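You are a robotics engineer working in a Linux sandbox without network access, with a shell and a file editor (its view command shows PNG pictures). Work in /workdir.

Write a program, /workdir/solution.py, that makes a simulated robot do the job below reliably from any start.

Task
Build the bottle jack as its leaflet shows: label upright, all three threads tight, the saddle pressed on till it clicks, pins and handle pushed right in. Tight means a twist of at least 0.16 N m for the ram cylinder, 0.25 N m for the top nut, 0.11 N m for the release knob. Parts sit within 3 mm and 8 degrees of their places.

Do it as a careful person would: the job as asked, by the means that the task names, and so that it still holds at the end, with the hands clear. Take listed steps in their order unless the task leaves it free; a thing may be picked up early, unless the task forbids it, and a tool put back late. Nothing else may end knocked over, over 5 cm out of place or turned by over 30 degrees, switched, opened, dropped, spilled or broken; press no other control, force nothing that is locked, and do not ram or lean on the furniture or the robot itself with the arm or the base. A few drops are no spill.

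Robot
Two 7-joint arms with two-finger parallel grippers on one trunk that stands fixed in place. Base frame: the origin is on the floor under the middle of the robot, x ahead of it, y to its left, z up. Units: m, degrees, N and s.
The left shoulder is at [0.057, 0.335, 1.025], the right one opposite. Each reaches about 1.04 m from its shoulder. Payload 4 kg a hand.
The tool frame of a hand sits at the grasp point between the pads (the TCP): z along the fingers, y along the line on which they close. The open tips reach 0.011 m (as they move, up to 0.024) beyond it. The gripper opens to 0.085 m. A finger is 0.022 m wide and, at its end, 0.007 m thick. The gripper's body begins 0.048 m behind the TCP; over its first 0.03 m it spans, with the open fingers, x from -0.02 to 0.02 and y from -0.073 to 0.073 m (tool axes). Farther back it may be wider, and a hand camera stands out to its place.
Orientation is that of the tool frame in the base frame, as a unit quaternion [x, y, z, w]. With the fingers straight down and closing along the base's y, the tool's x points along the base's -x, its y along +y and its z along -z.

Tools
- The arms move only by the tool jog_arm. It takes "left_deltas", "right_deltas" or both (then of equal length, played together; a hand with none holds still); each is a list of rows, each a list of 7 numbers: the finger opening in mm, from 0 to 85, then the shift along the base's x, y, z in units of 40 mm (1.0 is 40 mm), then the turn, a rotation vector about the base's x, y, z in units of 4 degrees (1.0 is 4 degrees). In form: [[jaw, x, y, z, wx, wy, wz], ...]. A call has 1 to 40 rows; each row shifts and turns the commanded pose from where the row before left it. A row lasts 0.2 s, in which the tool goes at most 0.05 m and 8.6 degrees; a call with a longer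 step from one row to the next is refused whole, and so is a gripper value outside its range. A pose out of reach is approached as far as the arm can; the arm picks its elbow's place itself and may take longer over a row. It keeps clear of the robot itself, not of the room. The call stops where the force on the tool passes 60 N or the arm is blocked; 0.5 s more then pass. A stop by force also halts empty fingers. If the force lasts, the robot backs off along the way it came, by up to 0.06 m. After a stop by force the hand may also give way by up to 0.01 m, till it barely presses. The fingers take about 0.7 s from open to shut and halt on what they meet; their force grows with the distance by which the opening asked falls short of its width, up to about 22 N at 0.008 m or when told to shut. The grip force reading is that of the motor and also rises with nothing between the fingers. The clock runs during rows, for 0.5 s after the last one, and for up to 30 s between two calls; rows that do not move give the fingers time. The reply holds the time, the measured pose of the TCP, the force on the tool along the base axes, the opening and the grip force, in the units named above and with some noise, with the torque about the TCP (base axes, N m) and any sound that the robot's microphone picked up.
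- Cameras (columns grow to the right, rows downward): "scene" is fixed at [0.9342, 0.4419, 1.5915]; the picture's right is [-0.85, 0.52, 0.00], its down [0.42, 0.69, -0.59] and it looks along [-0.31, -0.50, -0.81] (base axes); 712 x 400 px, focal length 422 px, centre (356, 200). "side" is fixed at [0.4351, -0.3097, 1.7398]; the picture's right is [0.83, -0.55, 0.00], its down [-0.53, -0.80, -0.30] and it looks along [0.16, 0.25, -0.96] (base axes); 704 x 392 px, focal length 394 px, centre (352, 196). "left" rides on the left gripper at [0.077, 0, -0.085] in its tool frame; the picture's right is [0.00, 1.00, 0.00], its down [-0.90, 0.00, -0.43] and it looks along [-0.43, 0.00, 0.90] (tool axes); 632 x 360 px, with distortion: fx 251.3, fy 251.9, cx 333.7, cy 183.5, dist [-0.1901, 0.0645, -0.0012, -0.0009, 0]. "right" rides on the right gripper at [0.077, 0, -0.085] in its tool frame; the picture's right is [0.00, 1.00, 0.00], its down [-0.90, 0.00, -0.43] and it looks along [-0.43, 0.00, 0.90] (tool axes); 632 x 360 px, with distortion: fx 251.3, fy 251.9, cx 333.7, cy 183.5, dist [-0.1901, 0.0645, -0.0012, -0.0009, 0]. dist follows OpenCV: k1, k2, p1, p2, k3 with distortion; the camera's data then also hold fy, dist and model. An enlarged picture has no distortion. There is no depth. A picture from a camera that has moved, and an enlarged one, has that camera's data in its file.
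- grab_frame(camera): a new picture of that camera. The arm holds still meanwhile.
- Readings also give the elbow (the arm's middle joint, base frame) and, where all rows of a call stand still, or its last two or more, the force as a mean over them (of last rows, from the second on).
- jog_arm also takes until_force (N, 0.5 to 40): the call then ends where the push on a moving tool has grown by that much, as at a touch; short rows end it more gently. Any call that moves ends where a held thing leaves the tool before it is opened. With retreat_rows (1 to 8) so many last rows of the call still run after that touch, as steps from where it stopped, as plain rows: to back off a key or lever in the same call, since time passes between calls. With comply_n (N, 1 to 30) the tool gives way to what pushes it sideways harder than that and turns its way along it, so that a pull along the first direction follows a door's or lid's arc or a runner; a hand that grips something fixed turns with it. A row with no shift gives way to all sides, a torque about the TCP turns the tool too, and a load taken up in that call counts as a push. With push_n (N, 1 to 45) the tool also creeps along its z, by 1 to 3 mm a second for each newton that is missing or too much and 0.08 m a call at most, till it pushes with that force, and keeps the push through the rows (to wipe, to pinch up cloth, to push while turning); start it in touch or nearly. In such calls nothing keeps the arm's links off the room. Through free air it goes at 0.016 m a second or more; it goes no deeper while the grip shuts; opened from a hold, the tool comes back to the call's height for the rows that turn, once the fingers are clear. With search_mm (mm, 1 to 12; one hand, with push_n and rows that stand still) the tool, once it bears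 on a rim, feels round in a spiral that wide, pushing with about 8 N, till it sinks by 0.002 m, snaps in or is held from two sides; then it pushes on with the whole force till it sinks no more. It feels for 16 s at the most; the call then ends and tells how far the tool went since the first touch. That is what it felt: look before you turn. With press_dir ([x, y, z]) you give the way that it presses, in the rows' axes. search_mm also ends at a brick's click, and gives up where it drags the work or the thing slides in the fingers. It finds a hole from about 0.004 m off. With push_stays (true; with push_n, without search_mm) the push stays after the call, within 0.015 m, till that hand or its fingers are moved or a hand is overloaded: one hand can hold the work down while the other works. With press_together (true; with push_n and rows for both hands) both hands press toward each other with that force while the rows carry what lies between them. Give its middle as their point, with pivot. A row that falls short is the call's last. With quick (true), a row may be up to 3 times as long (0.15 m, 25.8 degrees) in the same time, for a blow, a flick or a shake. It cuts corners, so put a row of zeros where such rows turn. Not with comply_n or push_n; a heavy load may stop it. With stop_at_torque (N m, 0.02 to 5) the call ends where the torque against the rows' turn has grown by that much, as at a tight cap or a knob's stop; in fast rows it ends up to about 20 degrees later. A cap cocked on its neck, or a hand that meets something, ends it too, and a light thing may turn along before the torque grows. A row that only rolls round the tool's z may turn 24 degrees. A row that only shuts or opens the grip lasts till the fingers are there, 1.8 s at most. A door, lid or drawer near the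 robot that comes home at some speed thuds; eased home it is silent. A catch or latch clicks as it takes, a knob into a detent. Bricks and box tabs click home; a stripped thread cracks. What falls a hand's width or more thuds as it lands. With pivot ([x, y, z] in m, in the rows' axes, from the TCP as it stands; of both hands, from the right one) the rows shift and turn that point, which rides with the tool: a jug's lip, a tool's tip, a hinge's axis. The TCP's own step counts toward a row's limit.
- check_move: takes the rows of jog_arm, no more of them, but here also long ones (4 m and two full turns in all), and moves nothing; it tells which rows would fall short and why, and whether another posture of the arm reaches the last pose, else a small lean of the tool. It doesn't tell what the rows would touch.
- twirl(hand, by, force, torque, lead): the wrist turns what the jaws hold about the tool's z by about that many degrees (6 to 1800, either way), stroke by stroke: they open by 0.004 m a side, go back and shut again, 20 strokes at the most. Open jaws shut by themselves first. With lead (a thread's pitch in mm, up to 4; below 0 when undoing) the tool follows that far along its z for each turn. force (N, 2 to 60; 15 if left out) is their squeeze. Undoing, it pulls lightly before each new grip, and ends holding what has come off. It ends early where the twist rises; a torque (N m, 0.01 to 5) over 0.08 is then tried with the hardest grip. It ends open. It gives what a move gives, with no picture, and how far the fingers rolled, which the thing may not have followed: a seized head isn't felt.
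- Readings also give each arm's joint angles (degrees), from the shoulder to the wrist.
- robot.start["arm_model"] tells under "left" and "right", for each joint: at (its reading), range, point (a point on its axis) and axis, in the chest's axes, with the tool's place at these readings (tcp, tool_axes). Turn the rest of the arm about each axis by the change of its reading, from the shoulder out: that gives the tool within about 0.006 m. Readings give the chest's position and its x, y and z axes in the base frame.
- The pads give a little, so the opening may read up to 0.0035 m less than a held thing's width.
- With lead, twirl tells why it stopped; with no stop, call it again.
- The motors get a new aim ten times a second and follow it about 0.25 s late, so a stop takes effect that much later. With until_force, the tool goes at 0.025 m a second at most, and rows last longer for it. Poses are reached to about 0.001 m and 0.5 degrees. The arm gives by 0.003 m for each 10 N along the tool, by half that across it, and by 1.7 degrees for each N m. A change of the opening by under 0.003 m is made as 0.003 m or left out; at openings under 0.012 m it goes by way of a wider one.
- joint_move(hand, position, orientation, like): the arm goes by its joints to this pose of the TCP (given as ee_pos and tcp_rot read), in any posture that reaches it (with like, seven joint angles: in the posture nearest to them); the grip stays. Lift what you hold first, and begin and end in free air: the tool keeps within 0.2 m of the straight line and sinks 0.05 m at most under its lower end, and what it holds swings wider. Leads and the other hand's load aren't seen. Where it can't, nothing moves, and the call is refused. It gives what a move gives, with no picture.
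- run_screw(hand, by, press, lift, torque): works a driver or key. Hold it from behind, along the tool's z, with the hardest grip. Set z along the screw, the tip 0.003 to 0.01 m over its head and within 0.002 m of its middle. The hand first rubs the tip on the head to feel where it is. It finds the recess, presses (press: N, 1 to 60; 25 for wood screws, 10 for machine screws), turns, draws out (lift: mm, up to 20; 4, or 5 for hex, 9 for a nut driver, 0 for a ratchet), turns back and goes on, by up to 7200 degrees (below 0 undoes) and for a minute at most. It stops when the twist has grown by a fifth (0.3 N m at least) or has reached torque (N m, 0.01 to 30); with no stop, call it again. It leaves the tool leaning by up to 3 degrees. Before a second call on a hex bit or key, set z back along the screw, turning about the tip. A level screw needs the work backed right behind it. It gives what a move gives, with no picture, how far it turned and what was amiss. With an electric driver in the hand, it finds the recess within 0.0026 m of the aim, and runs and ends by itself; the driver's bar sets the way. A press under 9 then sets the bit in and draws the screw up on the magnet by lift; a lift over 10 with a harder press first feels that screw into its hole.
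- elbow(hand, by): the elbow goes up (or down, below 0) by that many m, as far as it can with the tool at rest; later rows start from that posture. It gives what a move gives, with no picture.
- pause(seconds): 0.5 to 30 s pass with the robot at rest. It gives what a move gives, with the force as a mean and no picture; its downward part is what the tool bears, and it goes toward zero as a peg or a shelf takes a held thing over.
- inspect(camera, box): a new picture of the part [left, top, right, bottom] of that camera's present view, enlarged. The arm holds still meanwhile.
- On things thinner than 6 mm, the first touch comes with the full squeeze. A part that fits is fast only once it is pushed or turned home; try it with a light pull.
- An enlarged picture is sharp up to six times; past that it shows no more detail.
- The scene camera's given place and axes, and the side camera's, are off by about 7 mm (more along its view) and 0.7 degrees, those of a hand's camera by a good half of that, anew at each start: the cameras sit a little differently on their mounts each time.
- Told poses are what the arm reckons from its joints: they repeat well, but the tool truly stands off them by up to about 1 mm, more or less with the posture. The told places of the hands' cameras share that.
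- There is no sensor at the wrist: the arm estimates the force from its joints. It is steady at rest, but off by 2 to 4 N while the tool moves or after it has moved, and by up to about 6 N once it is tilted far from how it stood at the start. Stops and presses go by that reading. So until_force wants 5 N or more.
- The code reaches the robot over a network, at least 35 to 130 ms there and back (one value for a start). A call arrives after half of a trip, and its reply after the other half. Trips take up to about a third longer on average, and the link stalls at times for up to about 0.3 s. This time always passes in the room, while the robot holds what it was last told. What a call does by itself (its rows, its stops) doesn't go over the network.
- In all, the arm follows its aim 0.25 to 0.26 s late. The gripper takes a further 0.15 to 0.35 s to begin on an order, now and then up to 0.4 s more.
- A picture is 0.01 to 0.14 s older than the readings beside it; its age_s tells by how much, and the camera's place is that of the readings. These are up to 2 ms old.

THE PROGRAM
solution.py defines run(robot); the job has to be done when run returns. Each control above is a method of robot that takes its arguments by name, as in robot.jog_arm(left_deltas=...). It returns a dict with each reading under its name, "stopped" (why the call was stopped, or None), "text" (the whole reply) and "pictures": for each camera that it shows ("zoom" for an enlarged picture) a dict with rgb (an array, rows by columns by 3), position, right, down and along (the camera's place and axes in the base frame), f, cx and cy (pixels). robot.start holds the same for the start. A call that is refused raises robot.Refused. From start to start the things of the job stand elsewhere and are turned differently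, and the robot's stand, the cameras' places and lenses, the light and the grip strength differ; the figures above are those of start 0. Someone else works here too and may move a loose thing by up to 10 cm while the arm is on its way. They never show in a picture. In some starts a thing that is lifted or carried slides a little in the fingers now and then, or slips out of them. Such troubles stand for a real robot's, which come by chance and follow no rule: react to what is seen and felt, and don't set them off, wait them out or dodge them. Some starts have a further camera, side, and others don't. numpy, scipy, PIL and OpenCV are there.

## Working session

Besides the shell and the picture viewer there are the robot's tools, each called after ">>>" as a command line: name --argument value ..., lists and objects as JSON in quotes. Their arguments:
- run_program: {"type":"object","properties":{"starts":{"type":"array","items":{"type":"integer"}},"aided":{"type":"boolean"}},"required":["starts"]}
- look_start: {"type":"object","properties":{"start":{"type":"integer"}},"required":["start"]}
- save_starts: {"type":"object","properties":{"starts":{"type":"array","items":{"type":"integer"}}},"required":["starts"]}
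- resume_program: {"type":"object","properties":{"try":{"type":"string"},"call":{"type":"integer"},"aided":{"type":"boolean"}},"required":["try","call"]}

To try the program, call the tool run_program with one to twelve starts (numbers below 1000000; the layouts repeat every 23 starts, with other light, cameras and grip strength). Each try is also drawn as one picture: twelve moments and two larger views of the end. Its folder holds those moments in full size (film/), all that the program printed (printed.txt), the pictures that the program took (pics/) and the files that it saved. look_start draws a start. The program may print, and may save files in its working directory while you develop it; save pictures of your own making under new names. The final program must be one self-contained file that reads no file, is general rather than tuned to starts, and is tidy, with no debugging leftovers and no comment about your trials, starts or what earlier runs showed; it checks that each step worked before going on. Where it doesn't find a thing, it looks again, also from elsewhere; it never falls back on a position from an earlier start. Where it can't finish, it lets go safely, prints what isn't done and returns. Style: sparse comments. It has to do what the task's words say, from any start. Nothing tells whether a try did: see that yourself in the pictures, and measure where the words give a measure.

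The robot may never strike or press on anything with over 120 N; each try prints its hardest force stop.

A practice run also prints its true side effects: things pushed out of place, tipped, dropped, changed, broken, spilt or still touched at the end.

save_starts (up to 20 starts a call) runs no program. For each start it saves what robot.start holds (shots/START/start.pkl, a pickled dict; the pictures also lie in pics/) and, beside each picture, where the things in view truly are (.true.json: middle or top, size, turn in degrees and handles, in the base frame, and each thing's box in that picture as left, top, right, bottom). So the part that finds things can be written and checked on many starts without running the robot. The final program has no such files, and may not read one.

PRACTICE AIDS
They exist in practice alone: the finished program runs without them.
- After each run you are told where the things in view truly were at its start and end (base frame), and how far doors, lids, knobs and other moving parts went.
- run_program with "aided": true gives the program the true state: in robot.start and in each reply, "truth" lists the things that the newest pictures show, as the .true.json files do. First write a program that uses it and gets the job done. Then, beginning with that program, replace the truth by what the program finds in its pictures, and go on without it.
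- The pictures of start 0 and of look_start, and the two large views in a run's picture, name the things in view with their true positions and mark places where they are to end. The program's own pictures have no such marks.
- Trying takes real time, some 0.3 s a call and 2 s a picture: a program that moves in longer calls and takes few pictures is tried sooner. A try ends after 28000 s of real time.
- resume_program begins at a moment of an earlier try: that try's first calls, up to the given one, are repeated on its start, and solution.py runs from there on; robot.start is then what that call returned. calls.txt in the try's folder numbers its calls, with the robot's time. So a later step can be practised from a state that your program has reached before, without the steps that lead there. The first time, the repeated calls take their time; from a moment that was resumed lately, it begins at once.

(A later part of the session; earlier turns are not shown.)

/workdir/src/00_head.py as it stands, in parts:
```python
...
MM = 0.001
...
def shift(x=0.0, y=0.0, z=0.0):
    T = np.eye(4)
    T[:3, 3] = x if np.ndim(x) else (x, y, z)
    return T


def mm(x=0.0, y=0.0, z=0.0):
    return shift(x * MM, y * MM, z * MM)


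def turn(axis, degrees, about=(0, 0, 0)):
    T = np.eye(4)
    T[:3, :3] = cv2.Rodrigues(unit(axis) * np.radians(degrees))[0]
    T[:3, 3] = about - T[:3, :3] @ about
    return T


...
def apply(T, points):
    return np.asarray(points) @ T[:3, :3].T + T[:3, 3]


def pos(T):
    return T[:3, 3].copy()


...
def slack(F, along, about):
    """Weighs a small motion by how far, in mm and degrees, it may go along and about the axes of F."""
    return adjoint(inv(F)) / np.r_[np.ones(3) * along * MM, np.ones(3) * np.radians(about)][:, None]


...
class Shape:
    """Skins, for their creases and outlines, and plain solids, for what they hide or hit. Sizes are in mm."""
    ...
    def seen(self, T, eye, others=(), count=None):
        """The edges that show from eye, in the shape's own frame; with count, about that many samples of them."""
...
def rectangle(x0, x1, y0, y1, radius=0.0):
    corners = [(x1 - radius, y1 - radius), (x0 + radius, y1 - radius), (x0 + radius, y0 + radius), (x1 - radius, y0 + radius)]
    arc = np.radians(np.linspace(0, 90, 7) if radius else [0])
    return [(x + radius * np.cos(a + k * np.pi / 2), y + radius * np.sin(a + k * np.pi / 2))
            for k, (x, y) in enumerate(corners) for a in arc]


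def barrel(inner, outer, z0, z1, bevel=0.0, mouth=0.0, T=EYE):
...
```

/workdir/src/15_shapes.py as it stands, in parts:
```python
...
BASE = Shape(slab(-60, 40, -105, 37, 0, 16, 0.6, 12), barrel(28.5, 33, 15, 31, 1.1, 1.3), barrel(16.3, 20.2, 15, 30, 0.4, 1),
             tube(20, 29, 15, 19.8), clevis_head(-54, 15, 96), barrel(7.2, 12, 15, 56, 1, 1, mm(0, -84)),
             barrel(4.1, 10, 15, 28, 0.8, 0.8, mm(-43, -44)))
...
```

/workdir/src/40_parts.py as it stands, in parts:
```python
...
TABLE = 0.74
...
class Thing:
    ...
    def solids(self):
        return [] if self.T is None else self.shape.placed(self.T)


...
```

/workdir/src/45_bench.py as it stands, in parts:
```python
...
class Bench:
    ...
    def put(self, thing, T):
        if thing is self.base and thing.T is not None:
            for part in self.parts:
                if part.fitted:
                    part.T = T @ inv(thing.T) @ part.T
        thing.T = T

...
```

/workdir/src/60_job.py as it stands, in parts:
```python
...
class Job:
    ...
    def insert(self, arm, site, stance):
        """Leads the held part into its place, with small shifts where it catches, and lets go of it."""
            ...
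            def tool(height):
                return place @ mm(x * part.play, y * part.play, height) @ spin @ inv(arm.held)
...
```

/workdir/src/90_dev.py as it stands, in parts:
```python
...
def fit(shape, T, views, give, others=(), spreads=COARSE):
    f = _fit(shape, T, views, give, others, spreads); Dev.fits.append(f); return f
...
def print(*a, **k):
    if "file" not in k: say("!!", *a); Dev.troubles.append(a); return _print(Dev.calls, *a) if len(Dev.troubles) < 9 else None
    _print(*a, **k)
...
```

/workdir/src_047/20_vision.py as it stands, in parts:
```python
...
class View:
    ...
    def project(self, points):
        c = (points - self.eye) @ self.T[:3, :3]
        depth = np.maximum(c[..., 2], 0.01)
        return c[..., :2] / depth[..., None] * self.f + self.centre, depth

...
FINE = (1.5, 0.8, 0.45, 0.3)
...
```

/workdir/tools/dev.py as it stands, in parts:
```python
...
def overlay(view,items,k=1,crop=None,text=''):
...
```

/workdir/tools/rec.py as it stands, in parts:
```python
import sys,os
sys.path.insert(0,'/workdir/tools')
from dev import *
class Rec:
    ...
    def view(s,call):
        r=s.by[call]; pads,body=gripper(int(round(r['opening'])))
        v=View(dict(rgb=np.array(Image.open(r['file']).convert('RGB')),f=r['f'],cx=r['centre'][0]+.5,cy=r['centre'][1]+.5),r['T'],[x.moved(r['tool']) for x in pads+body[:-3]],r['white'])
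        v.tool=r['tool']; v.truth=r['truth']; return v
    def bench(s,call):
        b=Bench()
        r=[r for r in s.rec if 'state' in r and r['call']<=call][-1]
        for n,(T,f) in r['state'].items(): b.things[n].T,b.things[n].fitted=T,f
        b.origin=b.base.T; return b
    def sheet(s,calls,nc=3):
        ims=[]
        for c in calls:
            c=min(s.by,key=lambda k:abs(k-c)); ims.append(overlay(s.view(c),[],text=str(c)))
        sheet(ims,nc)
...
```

```bash
cd /workdir; for r in 022 023 024 025 026 027; do echo "== $r"; cut -c1-220 runs/${r}_start14/printed.txt | head -14; done
```

```text
== 022
above t 268.4 [ 0.7074 -0.1144  0.9159] [ 11.4  -5.5 131.9] F [-0.6  0.3  1.1] T [-0.3, -0.2, 0.1] o 0.0496 q [ 15.   69.1   7.6  12.3 -16.4 103.1 -62.8] el [0.4411, -0.2341, 1.1741] 
at t271.8 [ 706.6 -113.9  766.1] y132.3 F[ 0.6  0.3 -0.1] T[-0.18, 0.07, 0.25] o49.6 g0.1 
grip t273.8 [ 706.7 -113.9  766.3] y132.2 F[0.3 0.9 0.2] T[-0.28, 0.03, 0.22] o31.6 g34.3  ram cylinder [0.706, -0.113, 0.756] y-138 t90
up t276.6 [ 706.  -114.4  932.4] y132.2 F[ 0.3  0.1 -3.9] T[0.02, -0.06, -0.03] o31.1 g35.0 ['right hand out of reach, approached as far as the arm can: row 9 (row 9: joint 4 at its end (1 is at the shoul'] ram cylinder 
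[[0.14, 0.57, 0.81], [0.1, -0.82, 0.56], [0.98, 0.0, -0.17]]
refused it found no way there; nothing moved
over t 276.6 [ 0.706  -0.1144  0.9324] [ 11.4  -5.1 131.8] F [ 0.3  0.1 -3.9] T [0.02, -0.06, -0.03] o 0.0311 q [ 14.6  72.4  15.1   1.3 -24.3 110.7 -65. ] el [0.45, -0.2339, 1.15] ['right hand out of reach, approached a
ram cylinder [0.706, -0.113, 0.919] y-137 t90
near t281.7 [592.1 -15.1 844.1] y-137.9 F[ 0.6 -6.4 15.3] T[-1.37, 0.43, 0.19] o31.1 g34.4  ram cylinder [0.602, -0.007, 0.843] y-136 t1 | jack base [0.588, -0.04, 0.788] y-90 t0
touch t283.4 [591.2 -15.  843.6] y-135.3 F[-0.4  1.4  3.5] T[-0.73, 0.5, -0.01] o31.1 g35.0 ['stopped in row 4 (right hand): the force on the tool changed by as much as was asked; the commanded pose now l'] ram cylinder 
open t284.9 [592.5 -14.4 844.4] y-134.9 F[0.1 2.7 5.9] T[-0.69, 0.45, 0.04] o50.4 g0.1  ram cylinder [0.598, -0.005, 0.82] y-92 t0 | jack base [0.588, -0.039, 0.788] y-90 t0
top t 295.6 [ 0.5982 -0.0048  0.8752] [-0.5  0.  20.3] F [ 0.5  0.8 -0.3] T [-0.07, -0.07, 0.2] o 0.0504 q [ 54.1  62.1  63.4  57.8 127.9 -85.1  15.7] el [0.2869, -0.0321, 1.217] 
twirl t343.5 [598.8  -5.4 873.4] y19.9 F[ 0.5  0.5 -0.1] T[-0.14, -0.03, -0.02] o47.9 g0.1 ['fingers rolled: 540.0', 'strokes: 5'] ram cylinder [0.598, -0.006, 0.817] y90 t0 | jack base [0.588, -0.039, 0.788] y-91 t0
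twirl t399.4 [598.6  -5.5 871.2] y19.9 F[ 0.6 -0.2  0. ] T[0.01, -0.11, -0.07] o47.3 g0.1 ['fingers rolled: 530.0', 'strokes: 6', 'stopped: the twist at the wrist rose to the torque asked for'] ram cylinder [0.598, -0.00
== 023
at t415.2 [697.2  39.5 836. ] y55.9 F[-0.7  1.1  1.4] T[-0.28, 0.11, -0.02] o75.6 g0.0 
grip t416.6 [697.2  39.6 835.9] y55.9 F[-0.5  2.   1.4] T[-0.36, 0.18, -0.01] o55.2 g35.0  oil tank [0.697, 0.04, 0.79] y-44 t0
up t419.4 [669.6  40.3 989.5] y55.9 F[-0.3  2.  -4. ] T[-0.36, 0.22, 0.03] o55.2 g34.7  oil tank [0.67, 0.04, 0.944] y-44 t0
over t421.4 [598.8  -4.8 985.3] y10.2 F[-0.5  2.4 -3.4] T[-0.45, -0.05, -0.11] o55.2 g35.4  oil tank [0.599, -0.005, 0.94] y-90 t0
near t426.9 [598.1  -5.7 869.7] y10.4 F[-0.6  1.6 -1.3] T[-0.32, -0.06, 0.2] o55.2 g34.2  oil tank [0.598, -0.006, 0.824] y-90 t1
touch t429.0 [598.1  -6.3 866.9] y10.3 F[ 1.   0.6 -1.7] T[-0.15, 0.16, 0.16] o55.2 g34.3 ['stopped in row 6 (left hand): the force on the tool changed by as much as was asked; the commanded pose now li'] tank o-ring [0.
open t430.7 [598.2  -6.5 867.3] y10.3 F[0.4 0.5 0.9] T[-0.17, 0.05, 0.12] o74.8 g0.0  tank o-ring [0.643, -0.033, 0.761] y-112 t0 | oil tank [0.522, 0.05, 0.768] y-132 t90
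at t441.9 [624.4 255.8 887.6] y-0.2 F[ 0.2 -0.1  1.2] T[-0.2, 0.23, 0.12] o39.5 g0.1 
grip t443.4 [624.9 255.5 888.9] y-0.1 F[-1.5  0.4  3.6] T[-0.34, 0.23, -0.11] o24.1 g34.6  jack ram [0.63, 0.255, 0.821] y-90 t0
up t446.3 [ 624.8  255.4 1027.7] y0.1 F[ 0.1  0.7 -5.5] T[-0.27, 0.11, -0.13] o24.1 g35.0  jack ram [0.631, 0.255, 0.959] y-90 t0
over t449.2 [ 592.4   -4.9 1031. ] y-0.1 F[-0.6  1.6 -5.7] T[-0.33, -0.11, -0.21] o24.1 g34.6  jack ram [0.599, -0.005, 0.962] y-91 t1 | ram cylinder [0.643, -0.033, 0.819] y55 t0
down t456.1 [592.7  -4.6 898.9] y-0.1 F[ 0.7  1.6 -1.3] T[-0.36, 0.17, 0.03] o24.1 g34.5 ['stopped in row 30 (left hand): the force on the tool changed by as much as was asked; the commanded pose now l'] jack ram [0.598,
open t458.4 [592.4  -5.5 897.9] y-0.1 F[0.5 2.  0.3] T[-0.44, 0.13, -0.06] o40.3 g0.1  jack ram [0.598, -0.005, 0.83] y-91 t0
== 024
above t 268.7 [ 0.7062 -0.1135  0.8862] [  0.1  -0.1 132.2] F [-0.3 -0.3  0.2] T [-0.16, -0.09, 0.03] o 0.0496 q [ 17.9  61.4  -1.8  34.3   1.4  84.4 -66.6] el [0.4131, -0.2221, 1.2261] 
turned t 286.1 [ 0.5507 -0.2009  1.0008] [0.2 0.3 0.2] F [-0.8  1.2 -4.5] T [-0.37, -0.18, -0.04] o 0.0316 q [-14.6  40.  -56.4  74.6  32.4  82.1 140.6] el [0.3159, -0.4049, 1.351] 
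pitched t 289.4 [ 0.52   -0.0994  0.9991] [  0.  -69.8  -0.1] F [-0.4  1.8 -1. ] T [-0.05, 0.27, 0.01] o 0.0316 q [ 29.5  30.1 -31.7 134.2 116.7  73.4  25.6] el [0.245, -0.2328, 1.39] 
ram cylinder [0.53, -0.099, 0.995] y179 t160
over t 291.7 [ 0.5888 -0.0059  0.9293] [ -0.4 -90.   -0.1] F [-0.3  1.3 -1.4] T [-0.33, 0.32, 0.03] o 0.0316 q [ 42.9  61.3 -18.2 114.7 129.8  99.2  14.3] el [0.334, -0.0839, 1.2282] 
ram cylinder [0.599, -0.005, 0.929] y179 t180
near t296.2 [587.7  -5.8 837. ] y-36.7 F[1.6 2.8 3.3] T[-0.08, 0.71, -0.1] o31.6 g35.1  ram cylinder [0.598, -0.005, 0.837] y180 t179 | jack base [0.588, -0.039, 0.788] y-90 t0
touch t297.9 [587.8  -5.1 836. ] y-29.6 F[-0.6  2.1  3. ] T[-0.1, 0.98, -0.09] o31.6 g34.9 ['stopped in row 4 (right hand): the force on the tool changed by as much as was asked; the commanded pose now l'] ram cylinder [
open t299.4 [587.4  -5.  837.5] y-39.6 F[-0.5  1.6  6.1] T[-0.12, 0.96, -0.02] o44.8 g0.0  ram cylinder [0.598, -0.005, 0.815] y-179 t179 | jack base [0.588, -0.04, 0.788] y-90 t0
top t 308.2 [ 0.599  -0.0056  0.8755] [-0.1 -0.2 19.9] F [-1.1  0.9 -0.7] T [-0.33, -0.31, 0.0] o 0.0448 q [ 13.2  59.9 -49.   55.8  41.9  79.  147.2] el [0.4139, -0.2551, 1.2399] 
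twirl t375.3 [597.5  -5.3 872.6] y69.6 F[ 0.3  0.9 -0.4] T[-0.18, -0.16, -0.01] o47.3 g0.1 ['fingers rolled: 1030.0', 'strokes: 6'] ram cylinder [0.598, -0.006, 0.815] y-124 t180 | jack base [0.588, -0.039, 0.788] y-90 t
twirl t436.8 [597.6  -6.3 872.5] y39.2 F[-0.6  1.1 -1. ] T[-0.4, -0.07, 0.0] o47.3 g0.1 ['fingers rolled: 750.0', 'strokes: 5'] ram cylinder [0.597, -0.005, 0.815] y-155 t180 | jack base [0.588, -0.039, 0.788] y-90 t0
twirl t497.8 [597.8  -6.7 870.8] y38.6 F[-0.2  0.3 -0.8] T[-0.06, -0.02, -0.16] o47.3 g0.0 ['fingers rolled: 720.0', 'strokes: 5'] ram cylinder [0.598, -0.006, 0.815] y-156 t180 | jack base [0.588, -0.039, 0.788] y-90 t0
at t511.2 [697.9  39.  835.2] y55.9 F[1.5 0.5 0.6] T[-0.14, 0.4, 0.04] o75.6 g0.0 
== 025
above t 268.7 [ 0.7062 -0.1135  0.8862] [  0.1  -0.1 132.2] F [-0.3 -0.3  0.2] T [-0.16, -0.09, 0.03] o 0.0496 q [ 17.9  61.4  -1.8  34.3   1.4  84.4 -66.6] el [0.4131, -0.2221, 1.2261] 
turned t 280.3 [ 0.5506 -0.2011  0.9999] [  0.    0.2 179.7] F [ 0.5  1.  -3.9] T [-0.3, -0.08, -0.06] o 0.0316 q [  6.7  29.9 -13.4  75.9   6.9  75.  -20.5] el [0.2679, -0.3111, 1.3901] 
pitched t 284.0 [ 0.5195 -0.099   0.9999] [ 103.2   -0.7 -147.3] F [ 0.1  1.4 -2. ] T [-0.22, 0.27, -0.02] o 0.0316 q [  55.1   26.     1.5  135.   118.5   59.3 -162.2] el [0.1699, -0.181, 1.4031] 
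ram cylinder [0.53, -0.099, 0.996] y-177 t20
over t 286.3 [ 0.5883 -0.0056  0.9305] [ 127.2    0.2 -127.2] F [-0.5  1.  -1.5] T [-0.34, 0.25, -0.01] o 0.0316 q [  54.8   58.8   -1.3  115.5  124.6   87.8 -174.8] el [0.2719, -0.0389, 1.243] 
ram cylinder [0.599, -0.005, 0.931] y-177 t0
near t290.9 [588.4  -6.3 835. ] y0.0 F[ 0.   0.9 -0.5] T[-0.03, 0.46, 0.24] o31.6 g34.4  ram cylinder [0.599, -0.006, 0.835] y-177 t0 | jack base [0.588, -0.039, 0.788] y-90 t0
touch t293.4 [587.2  -5.8 826.1] y26.6 F[-1.2  1.5 -0.8] T[-0.18, 0.48, 0.19] o31.6 g34.8 ['stopped in row 8 (right hand): the force on the tool changed by as much as was asked; the commanded pose now l'] ram cylinder [0
open t295.6 [588.2  -6.  826.6] y0.0 F[0.  1.1 1.8] T[-0.15, 0.19, 0.15] o44.8 g0.0  ram cylinder [0.598, -0.006, 0.82] y-177 t0 | jack base [0.588, -0.039, 0.788] y-90 t0
top t 303.1 [ 0.5983 -0.0059  0.8745] [  0.    0.4 180. ] F [-0.2  0.8 -0.1] T [-0.16, -0.23, -0.05] o 0.0448 q [ 11.8  62.1 -55.2  55.4  47.3  81.6 -55. ] el [0.4231, -0.2621, 1.226] 
twirl t367.0 [598.1  -5.9 872.2] y39.9 F[-0.8  2.3 -1.8] T[-0.42, -0.28, -0.01] o48.4 g0.2 ['fingers rolled: 860.0', 'strokes: 6'] ram cylinder [0.598, -0.006, 0.816] y44 t0 | jack base [0.588, -0.04, 0.788] y-90 t0
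twirl t406.0 [597.7  -6.3 871.6] y-127.9 F[0.3 0.  0.1] T[-0.15, -0.12, 0.13] o48.4 g0.1 ['fingers rolled: 218.0', 'strokes: 4', 'stopped: the twist at the wrist rose to the torque asked for'] ram cylinder [0.598, -0.006
at t426.0 [696.5  40.4 834.1] y55.9 F[0.4 0.9 0.6] T[-0.24, 0.15, 0.2] o75.6 g0.0 
grip t427.4 [696.4  39.5 834.5] y55.9 F[ 0.8 -0.5  0.8] T[-0.16, 0.16, 0.17] o55.2 g34.2  oil tank [0.697, 0.04, 0.79] y-44 t0 | jack base [0.588, -0.04, 0.788] y-90 t0
== 026
search t485.6 [ 593.    -6.6 1015.4] y2.2 F[-0.7  2.8  3.2] T[-0.34, 0.09, -0.15] o24.1 g35.3 ['the left tool went since the first touch: [0.0009, -0.0013, -0.0001]'] jack ram [0.6, -0.006, 0.948] y-84 t1 | jack base [0.
-0.22, 0.0]
right_opening: 0.0512
right_grip_force: 0.0
right_joint angles: [-30.6, 11.7, -42.8, 96.1, 8.1, 75.5, 166.2]
right_elbow: [0.1259, -0.3781, 1.438]
left joints allow a turn about the tool's z of: [70.0, -360.0]
the left tool went since the first touch: [0.0009, -0.0013, -0.0001]
chest position: [-0.0003, 0.0, 1.0248]
chest axes: [[1.0, 0.0, 0.0001], [0.0, 1.0, 0.0], [-0.0001, 0.0, 1.0]]
down t487.0 [ 592.9   -7.1 1015.4] y1.5 F[-0.3  2.2  0.8] T[-0.33, 0.28, -0.08] o24.1 g34.7 ['stopped in row 3 (left hand): the force on the tool changed by as much as was asked; the commanded pose now li'] jack ram [0.6
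open t489.5 [ 592.5   -8.5 1014.5] y1.1 F[-0.8  0.7  0.2] T[-0.2, -0.01, -0.04] o40.3 g0.0  jack ram [0.575, -0.001, 0.94] y-90 t20
at t500.4 [ 469.6 -123.   774. ] y-7.9 F[0.4 0.2 0.5] T[0.08, 0.01, 0.07] o62.4 g0.1 
grip t501.9 [ 469.6 -123.2  774.2] y-7.9 F[ 0.4 -0.2  0.1] T[0.04, 0.1, 0.01] o44.0 g35.1  top nut [0.47, -0.123, 0.753] y-128 t0
== 027
over t468.1 [ 589.6   -6.8 1023.9] y0.2 F[ 0.5 -0.7 -5.5] T[-0.05, 0.16, 0.17] o24.1 g35.3  jack ram [0.597, -0.007, 0.957] y-90 t1
down t474.3 [591.   -5.7 900.2] y0.2 F[ 0.6  1.4 -0.9] T[-0.35, 0.42, 0.22] o24.1 g34.7 ['stopped in row 27 (left hand): the force on the tool changed by as much as was asked; the commanded pose now l'] jack ram [0.598, 
open t475.6 [590.3  -6.7 900.6] y0.2 F[1.3 3.  0.3] T[-0.73, 0.49, -0.18] o40.3 g0.1  jack ram [0.598, -0.006, 0.83] y-90 t0
at t486.6 [ 470.7 -123.5  774.6] y-8.0 F[-0.9  0.8  0.1] T[-0.2, -0.18, 0.2] o62.4 g0.1 
up t491.1 [ 470.4 -123.9  975.2] y-8.1 F[ 0.5  0.3 -4.5] T[-0.15, 0.0, 0.0] o44.0 g35.0  top nut [0.47, -0.123, 0.953] y-128 t0
over t493.0 [598.1  -4.9 948.5] y0.1 F[-1.3  0.5 -2.6] T[0.01, -0.37, 0.01] o44.0 g35.0  top nut [0.597, -0.005, 0.927] y-120 t1
down t497.9 [598.7  -5.9 902.3] y0.0 F[ 0.   1.2 -3.8] T[-0.22, -0.07, -0.03] o44.0 g34.9 ['stopped in row 20 (right hand): the force on the tool changed by as much as was asked; the commanded pose now '] oil tank [0.599
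twirl t566.3 [598.9  -5.9 899.2] y49.9 F[1.5 0.1 0.1] T[-0.04, 0.09, -0.01] o66.9 g0.1 ['fingers rolled: 1030.0', 'strokes: 6'] oil tank [0.599, -0.005, 0.813] y-90 t0 | top nut [0.598, -0.006, 0.876] y-70 t0 | jack base
twirl t593.4 [598.5  -5.9 898.4] y175.5 F[ 0.9  1.8 -1.9] T[-0.39, 0.02, -0.06] o66.9 g0.0 ['fingers rolled: 98.0', 'strokes: 3', 'stopped: the twist at the wrist rose to the torque asked for'] oil tank [0.599, -0.005, 0
grip t613.4 [542.6 254.  783.9] y-0.1 F[0.3 1.  0.3] T[-0.36, 0.15, 0.16] o33.3 g2.3  wiper ring [0.542, 0.254, 0.769] y-90 t0
up t615.0 [542.2 254.3 799. ] y-0.1 F[ 1.3  1.5 -0.1] T[-0.33, 0.35, -0.09] o32.8 g0.7  wiper ring [0.542, 0.254, 0.782] y-90 t0
squeeze t616.4 [542.2 254.2 799. ] y-0.1 F[ 1.4  1.5 -0.1] T[-0.32, 0.37, -0.09] o28.8 g0.1  wiper ring [0.542, 0.254, 0.769] y-90 t0
up t618.1 [542.7 254.6 844.3] y-0.1 F[-0.6  1.4  0.8] T[-0.46, 0.05, -0.25] o28.8 g0.0  wiper ring [0.542, 0.254, 0.769] y-90 t0
grip t622.9 [542.7 253.9 783.1] y0.5 F[0.7 0.1 1.3] T[-0.01, 0.3, 0.04] o33.3 g1.1  wiper ring [0.542, 0.254, 0.769] y-90 t0
```

```bash
cd /workdir; grep -h "went since\|felt\|two sides\|sank" runs/*/printed.txt runs/*/log.txt 2>/dev/null | cut -c1-330 | head -20; grep -h "search_mm" runs/026_start14/solution.py | head -3; lg(){ awk -v a=$2 -v b=$3 '$1>=a && $1<=b' runs/$1/log.txt | grep -v "identify\|twirl" | cut -c1-${4:-170}; }; lg 047_start4 280 800 | grep "let go\|load\|jog_arm\|height\|!!" | cut -c1-150 | head -50
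```

```text
search t 33.3 [ 0.5544 -0.0496  0.8017] [-0.1 -0.2 -0.3] F [-1.2  3.1  5.4] T [-0.12, 0.09, 0.04] o 0.0241 q [ 19.   51.  -19.8  77.6  19.1  54.6 136.6] el [0.3699, -0.229, 1.2911] ['the right tool went since the first touch: [-0.0015, 0.0007, -0.0007]']
search t485.6 [ 593.    -6.6 1015.4] y2.2 F[-0.7  2.8  3.2] T[-0.34, 0.09, -0.15] o24.1 g35.3 ['the left tool went since the first touch: [0.0009, -0.0013, -0.0001]'] jack ram [0.6, -0.006, 0.948] y-84 t1 | jack base [0.588, -0.04, 0.788] y-91 t0
the left tool went since the first touch: [0.0009, -0.0013, -0.0001]
search t789.3 [597.6 -86.2 845.8] y89.7 F[ 0.1  0.4 -0.5] T[-0.05, 0.0, -0.03] o19.3 g34.5 ['the right tool went since the first touch: [-0.0012, -0.0013, -0.0222]', 'stopped in row 3 (right hand): it sank and bears again, or is held from two sides; the commanded pose is now t'] ight_elbow: [0.3221, -0.144, 1.2959]
the right tool went since the first touch: [-0.0012, -0.0013, -0.0222]
stopped in row 3 (right hand): it sank and bears again, or is held from two sides; the commanded pose is now the measured one pump lever [0.597, -0.094, 0.826] y-90 t0 | jack base [0.588, -0.04, 0.788] y-91 t0
    L.jog([[0,0,0,0,0,0,0]]*2,search_mm=3,push_n=9,press_dir=[0,0,-1]); print(short(L,'search'),tr(robot,'jack ram','base')); print(L.r['text'][-400:])
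 290   511   load ram cylinder True s0.7/0.7x14 slid [-0.6  0.1  0.4] [-0.1  0.8  0.1] e[-0.6  0.  -1.1] y160 t0
 291   516    jog_arm stopped in row 16 (left hand): touch; the commanded pose now lies on the row's line, as fa [] [[0.2, -1.3, 1.8]]
 291   516   let go at [-0.3  0.4  4.7] F [ 0.2 -1.3  1.8]
 304   540  height ram cylinder 3.7 s0.58/0.59x3 e[-0.8 -0.7 -2.7] y159 t0
 312   661  height ram cylinder 0.0 s0.66/0.67x2 e[ 0.  -0.5 -1.3] y159 t0
 334   708   load oil tank True s0.67/0.67x14 slid [0.  0.2 0. ] [-0.2  0.2  0. ] e[ 0.4 -0.4 -0.9] y-91 t0
 335   718   let go at [ 0.2 -0.7  0.3] F [-0.5 -0.2 -0.7]
 339   721  height oil tank 0.8 s0.73/0.73x2 e[ 0.6  0.1 -1. ] y-91 t0
 365   773   load ram True s0.6/0.62x14 slid [-0.7  0.2  0.5] [-0.2 -0.3  0. ] e[-0.3 -0.4 -0.7] y-76 t0
 367   784   let go at [-0.1  0.5  1.5] F [-1.5  1.2  2.7]
 371   787  height ram 1.3 s0.61/0.61x3 e[-0.4 -0.6  0.1] y-77 t0
 387   816   load top nut True s0.58/0.58x14 slid [-0.2 -0.  -0. ] [-0.1  0.2  0.2] e[ 0.3 -0.7 -0.3] y-121 t0
 388   822    jog_arm stopped in row 25 (left hand): touch; the commanded pose now lies on the row's line, as fa [] [[-1.3, -0.5, 0.4]]
 391   826   load top nut True s0.6/0.6x14 slid [-0.  0.  0.] [-0.1 -0.   0.1] e[-0.6 -0.4 -0.8] y-120 t0
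 392   832   let go at [0.4 0.  5. ] F [-2.9 -0.8  1. ]
 404   854  height top nut 4.9 s0.68/0.68x3 e[-0.8 -0.4  0.1] y-121 t0
 412   970  height top nut 1.0 s0.7/0.71x2 e[-0.1  0.2 -0.1] y-175 t0
 425   992   load wiper ring True s0.41/0.53x14 slid [-1.7  0.   3.4] [-0.4 -0.5 -0. ] e[-0.1  0.4 -1.4] y-1 t6
 426   996   let go at [ 0.7 -0.  13.2] F [-2.5 -0.9  3.6]
 430   999  height wiper ring 9.7 s0.33/0.61x3 e[-0.3  0.8 -5.1] y0 t21
 446  1028   load saddle True s0.64/0.64x14 slid [-0.2 -0.   0.1] [ 0.1 -0.1 -0. ] e[ 0.3 -0.5  0.5] y-60 t0
 450  1035   load saddle True s0.63/0.63x14 slid [-0.  -0.   0.1] [ 0.1 -0.1  0. ] e[-0.2  0.5 -0.8] y-60 t1
 451  1039   let go at [0.5 0.3 2.5] F [0.5 0.6 1.1]
 455  1043  height saddle 2.8 s0.78/0.78x3 e[ 0.3 -0.9  1. ] y-58 t3
 466  1072    jog_arm  ['heard: snap'] [[-3.2, -0.7, 15.5]]
 470  1076  height saddle -1.5 s0.58/0.58x1 e[ 0.4 -0.5 -2.3] y-58 t0
 651  1215   load plunger True s0.66/0.66x14 slid [-0.  -0.1 -0. ] [0.4 0.  0. ] e[-0.3 -0.2  0.2] y-90 t0
 652  1221   let go at [ 0.4 -0.2  1.4] F [ 0.5  0.2 -1.6]
 656  1224  height plunger 2.8 s0.71/0.71x3 e[ 0.3 -1.2  2.1] y-90 t0
 672  1256  height plunger 2.1 s0.73/0.73x3 e[-0.5 -0.3  0.9] y-90 t0
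 681  1267  height plunger 1.7 s0.73/0.73x3 e[-0.3 -0.3  0.4] y-90 t0
 698  1298   load lever True s0.65/0.67x14 slid [ 0.1  0.1 -0.2] [ 0.1  0.1 -0.2] e[-0.1 -1.3  0.5] y-90 t0
 699  1302    jog_arm stopped in row 11 (right hand): touch; the commanded pose now lies on the row's line, as f [] [[0.5, -0.5, -0.2]]
 702  1303   load lever True s0.66/0.67x14 slid [ 0.1 -0.1 -0.1] [ 0.1  0.1 -0.1] e[-0.6 -0.9  0.8] y-90 t0
 703  1306    jog_arm stopped in row 10 (right hand): touch; the commanded pose now lies on the row's line, as f [] [[0.6, 0.2, 0.9]]
 706  1308   load lever True s0.67/0.68x14 slid [ 0.  -0.  -0.1] [ 0.1  0.  -0. ] e[-0.1 -0.2  0.6] y-90 t0
 707  1312    jog_arm stopped in row 10 (right hand): touch; the commanded pose now lies on the row's line, as f [] [[0.4, 0.7, 1.2]]
 710  1313   load lever True s0.65/0.66x14 slid [ 0. -0. -0.] [ 0.1 -0.   0. ] e[-0.5 -0.1  0.4] y-90 t0
 711  1318   let go at [-1.2 -0.1  1. ] F [-0.9 -0.2  0.4]
 715  1321  height lever 1.2 s0.67/0.67x2 e[-0.1 -0.5  1.5] y-90 t0
 728  1343   load post pin True s0.7/0.73x2 slid [-0.3 -0.1  0.3] [ 0.  -0.2 -0.1] e[ 0.4  0.8 -1. ] y-90 t29
 729  1348   let go at [-0.3  0.1  7.3] F [ 0.4 -1.1 -0.7]
 733  1352  height post pin 7.5 s0.19/0.52x4 e[0.1 0.2 0.2] y-91 t29
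 744  1369  height post pin -0.3 s0.64/0.64x3 e[ 1.1 -0.4  0.1] y-90 t26
 751  1381 !! plunger pin: the fingers did not close on the plunger pin
```

```bash
cd /workdir; export OMP_NUM_THREADS=1 OPENBLAS_NUM_THREADS=1; cat > /tmp/a.py <<'E'
import sys; sys.path.insert(0,'/workdir/tools')
from rec import *
for run in ('047_start4','056_start0','056_start1','056_start8','056_start11','056_start14'):
    R=Rec(run); out={}
    for r in R.rec:
        if r['kind']!='base' or r['call']+1 not in R.by: continue
        v=R.view(r['call']+1); ts=[t for t in v.truth if t['name']=='jack base']
        if not ts or ts[0]['tilt']: continue
        t=ts[0]; T=shift(*t['centre'][:2],TABLE)@turn(Z,t['yaw']+90)@mm(10,34)
        b=R.bench(r['call']); b.put(b.base,T); arm=R.by[r['call']+1]['arm']
        if len(out.get(arm,[]))>=14: continue
        f=fit(BASE,T,[v],slack(T@mm(0,-34,20),(4,4,4),(.3,.3,2)),b.solids(b.base))
        if f.score>.55: out.setdefault(arm,[]).append(np.r_[apply(f.T-T,[0,-.034,.02])@v.tool[:3,:3]*1000, apply(f.T-T,[0,-.034,.02])[2]*1000])
    for a,o in out.items(): print(run,a,len(o),'tool xyz, world z',np.mean(o,0).round(1),np.std(o,0).round(1))
E
python3 /tmp/a.py
```

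```text
047_start4 right 14 tool xyz, world z [ 0.1  0.1  0.6 -0.6] [0.3 0.4 0.7 0.7]
047_start4 left 14 tool xyz, world z [ 0.3 -0.1  1.3 -1.3] [0.3 0.4 0.3 0.3]
056_start0 left 2 tool xyz, world z [-0.8  0.7  1.9 -2. ] [0.2 0.1 0.2 0.2]
056_start0 right 13 tool xyz, world z [-0.5  0.5  1.  -0.8] [0.4 0.4 0.2 0.2]
056_start1 right 6 tool xyz, world z [ 0.2 -0.   1.2 -1.2] [0.2 0.3 0.4 0.4]
056_start1 left 2 tool xyz, world z [-0.5  0.1  1.6 -1.4] [0.  0.2 0.1 0. ]
056_start8 left 9 tool xyz, world z [-0.   0.3  1.5 -1.6] [0.2 0.6 0.2 0.2]
056_start11 right 14 tool xyz, world z [-0.1  0.2  1.2 -1.2] [0.1 0.4 0.3 0.3]
056_start11 left 2 tool xyz, world z [ 0.1 -0.2  1.1 -0.9] [0.2 0.1 0.6 0.4]
056_start14 right 7 tool xyz, world z [ 0.2  0.6  0.8 -0.8] [0.1 0.2 0.1 0.1]
056_start14 left 14 tool xyz, world z [-1.1  0.2  0.6 -0.6] [0.2 0.3 0.2 0.1]
```

```bash
cd /workdir; export OMP_NUM_THREADS=1 OPENBLAS_NUM_THREADS=1; cat > /tmp/a.py <<'E'
import sys; sys.path.insert(0,'/workdir/tools')
from rec import *
K=Shape(barrel(0,2,0,3,1.4),barrel(0,4,2,12,0.5),barrel(0,6.5,11,17,0.5),barrel(0,12.5,16,27,0.6))
ims=[]
for run,call in (('056_start0',107),('056_start0',93),('056_start14',86),('056_start1',195),('056_start14',76),('056_start14',150)):
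    R=Rec(run); v=R.view(call); v.T=shift(-v.tool[:3,2]*MM)@v.T; v.screens=[]; t=[t for t in v.truth if t['name']=='release knob'][0]
    z={107:.7765,93:.74,86:.779,195:.7575,76:.74,150:.7575}[call]
    T=shift(*t['centre'][:2],z); f=fit(K,T,[v],slack(T,(1,1,.2),(.3,.3,.3)),(),FINE); print(round(f.score,2),(pos(f.T)-pos(T))*1000)
    uv,d=v.project(np.array(t['centre'])); h=v.f*0.019/d; k=4
    v.rgb=np.clip(255*(v.rgb/255.)**0.55,0,255).astype(np.uint8); v.size=np.array([633,360]); 
    im=Image.fromarray(v.rgb).resize((632*k,360*k),Image.BICUBIC); D=ImageDraw.Draw(im); e=K.seen(f.T,v.eye)
    for u,w in (v.project(apply(f.T,e.at))[0]+.5)*k: D.rectangle([u-h/100,w-h/100,u+h/100,w+h/100],fill=(0,255,0))
    ims.append(im.crop([int(x*k) for x in (*(uv-h),*(uv+h))]).resize((420,420),Image.LANCZOS).rotate(180))
sheet(ims,3)
E
python3 /tmp/a.py
```

```text
0.48 [0.224 0.68  0.168]
0.58 [0.014 0.296 0.124]
0.6 [-0.13   0.303  0.029]
0.34 [ 2.122  1.865 -0.144]
0.58 [-0.026 -0.395  0.018]
0.63 [ 0.338 -0.622  0.032]
```

View /tmp/m.png

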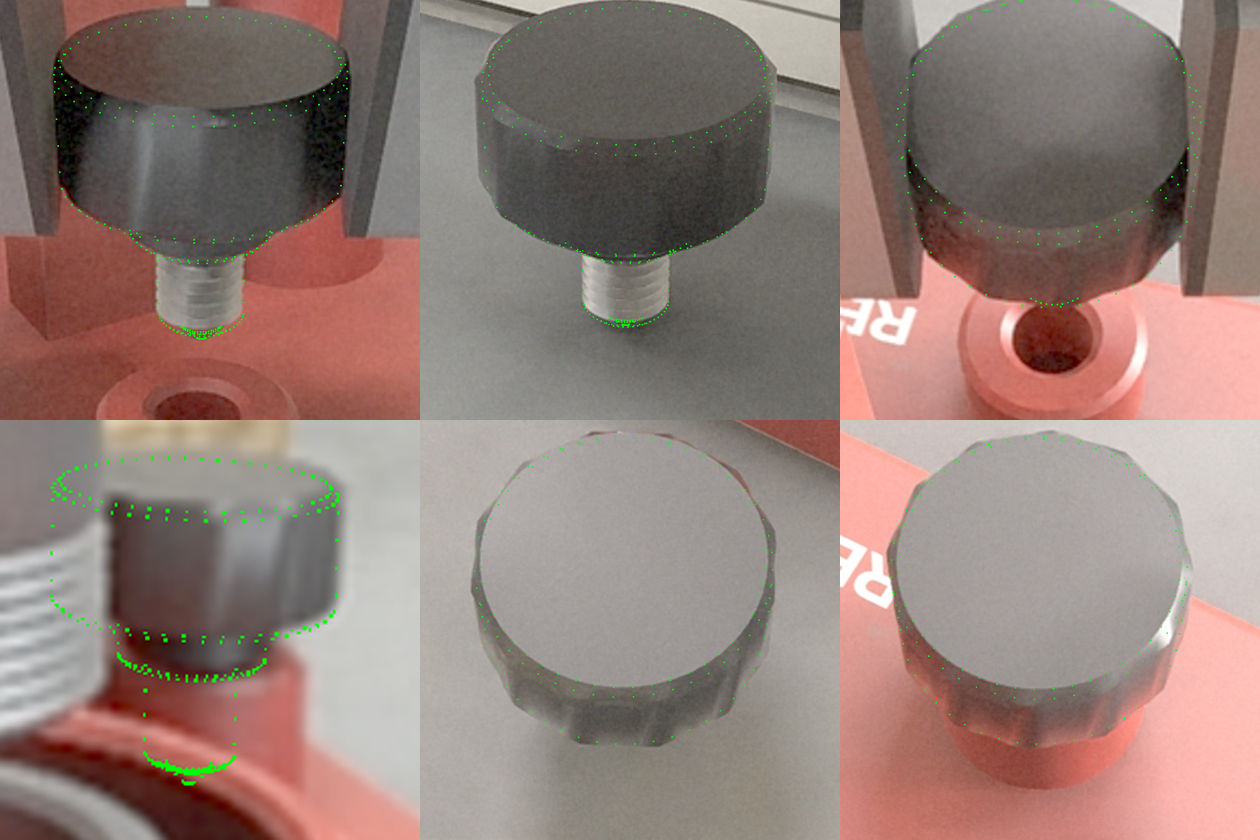

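```bash
cd /workdir; export OMP_NUM_THREADS=1 OPENBLAS_NUM_THREADS=1; grep -h "load O-ring\|height O-ring" runs/056_start{8,11}/log.txt | cut -c1-130 | head -8; cat > /tmp/a.py <<'E'
import sys; sys.path.insert(0,'/workdir/tools')
from rec import *
ims=[]
for run in ('056_start14','056_start11','056_start8'):
    R=Rec(run)
    cs=[r['call'] for r in R.rec if r['kind']=='load' and r['name']=='O-ring'][:1]+[r['call']+1 for r in R.rec if r['kind']=='height' and r['name']=='O-ring'][:2]
    for c in cs:
        v=R.view(c); v.rgb=np.clip(255*(v.rgb/255.)**0.7,0,255).astype(np.uint8); ims.append(overlay(v,[],text=f'{run} {c}').crop((60,0,572,360)))
sheet(ims,3,scale=.85)
E
python3 /tmp/a.py
```

```text
 186   408   load O-ring True s0.75/0.75x1 slid [-0.1 -0.3 -0. ] [ 0.5 -0.3  0.3] e[-0.6 -0.1  0.1] y149 t1
 191   416  height O-ring 11.3 s0.33/0.58x3 e[-1.2  0.3  0.6] y150 t1
 203   437  height O-ring 0.9 s0.81/0.81x3 e[-1.1 -0.6  0.3] y149 t0
 176   380   load O-ring True s0.67/0.67x1 slid [-0.9  0.  -0.3] [-0.7 -0.5  0.9] e[1.4 0.7 0.4] y149 t0
 181   388  height O-ring 7.9 s0.45/0.6x3 e[ 0.3 -0.8  3.5] y151 t10
 197   419  height O-ring 10.2 s0.51/0.75x3 e[-0.7 -0.3  6. ] y151 t10
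 206   433  height O-ring 10.4 s0.51/0.75x3 e[-0.8 -0.4  6.3] y151 t10
 215   447  height O-ring 10.2 s0.53/0.75x3 e[-1.  -0.3  6.1] y151 t10
```

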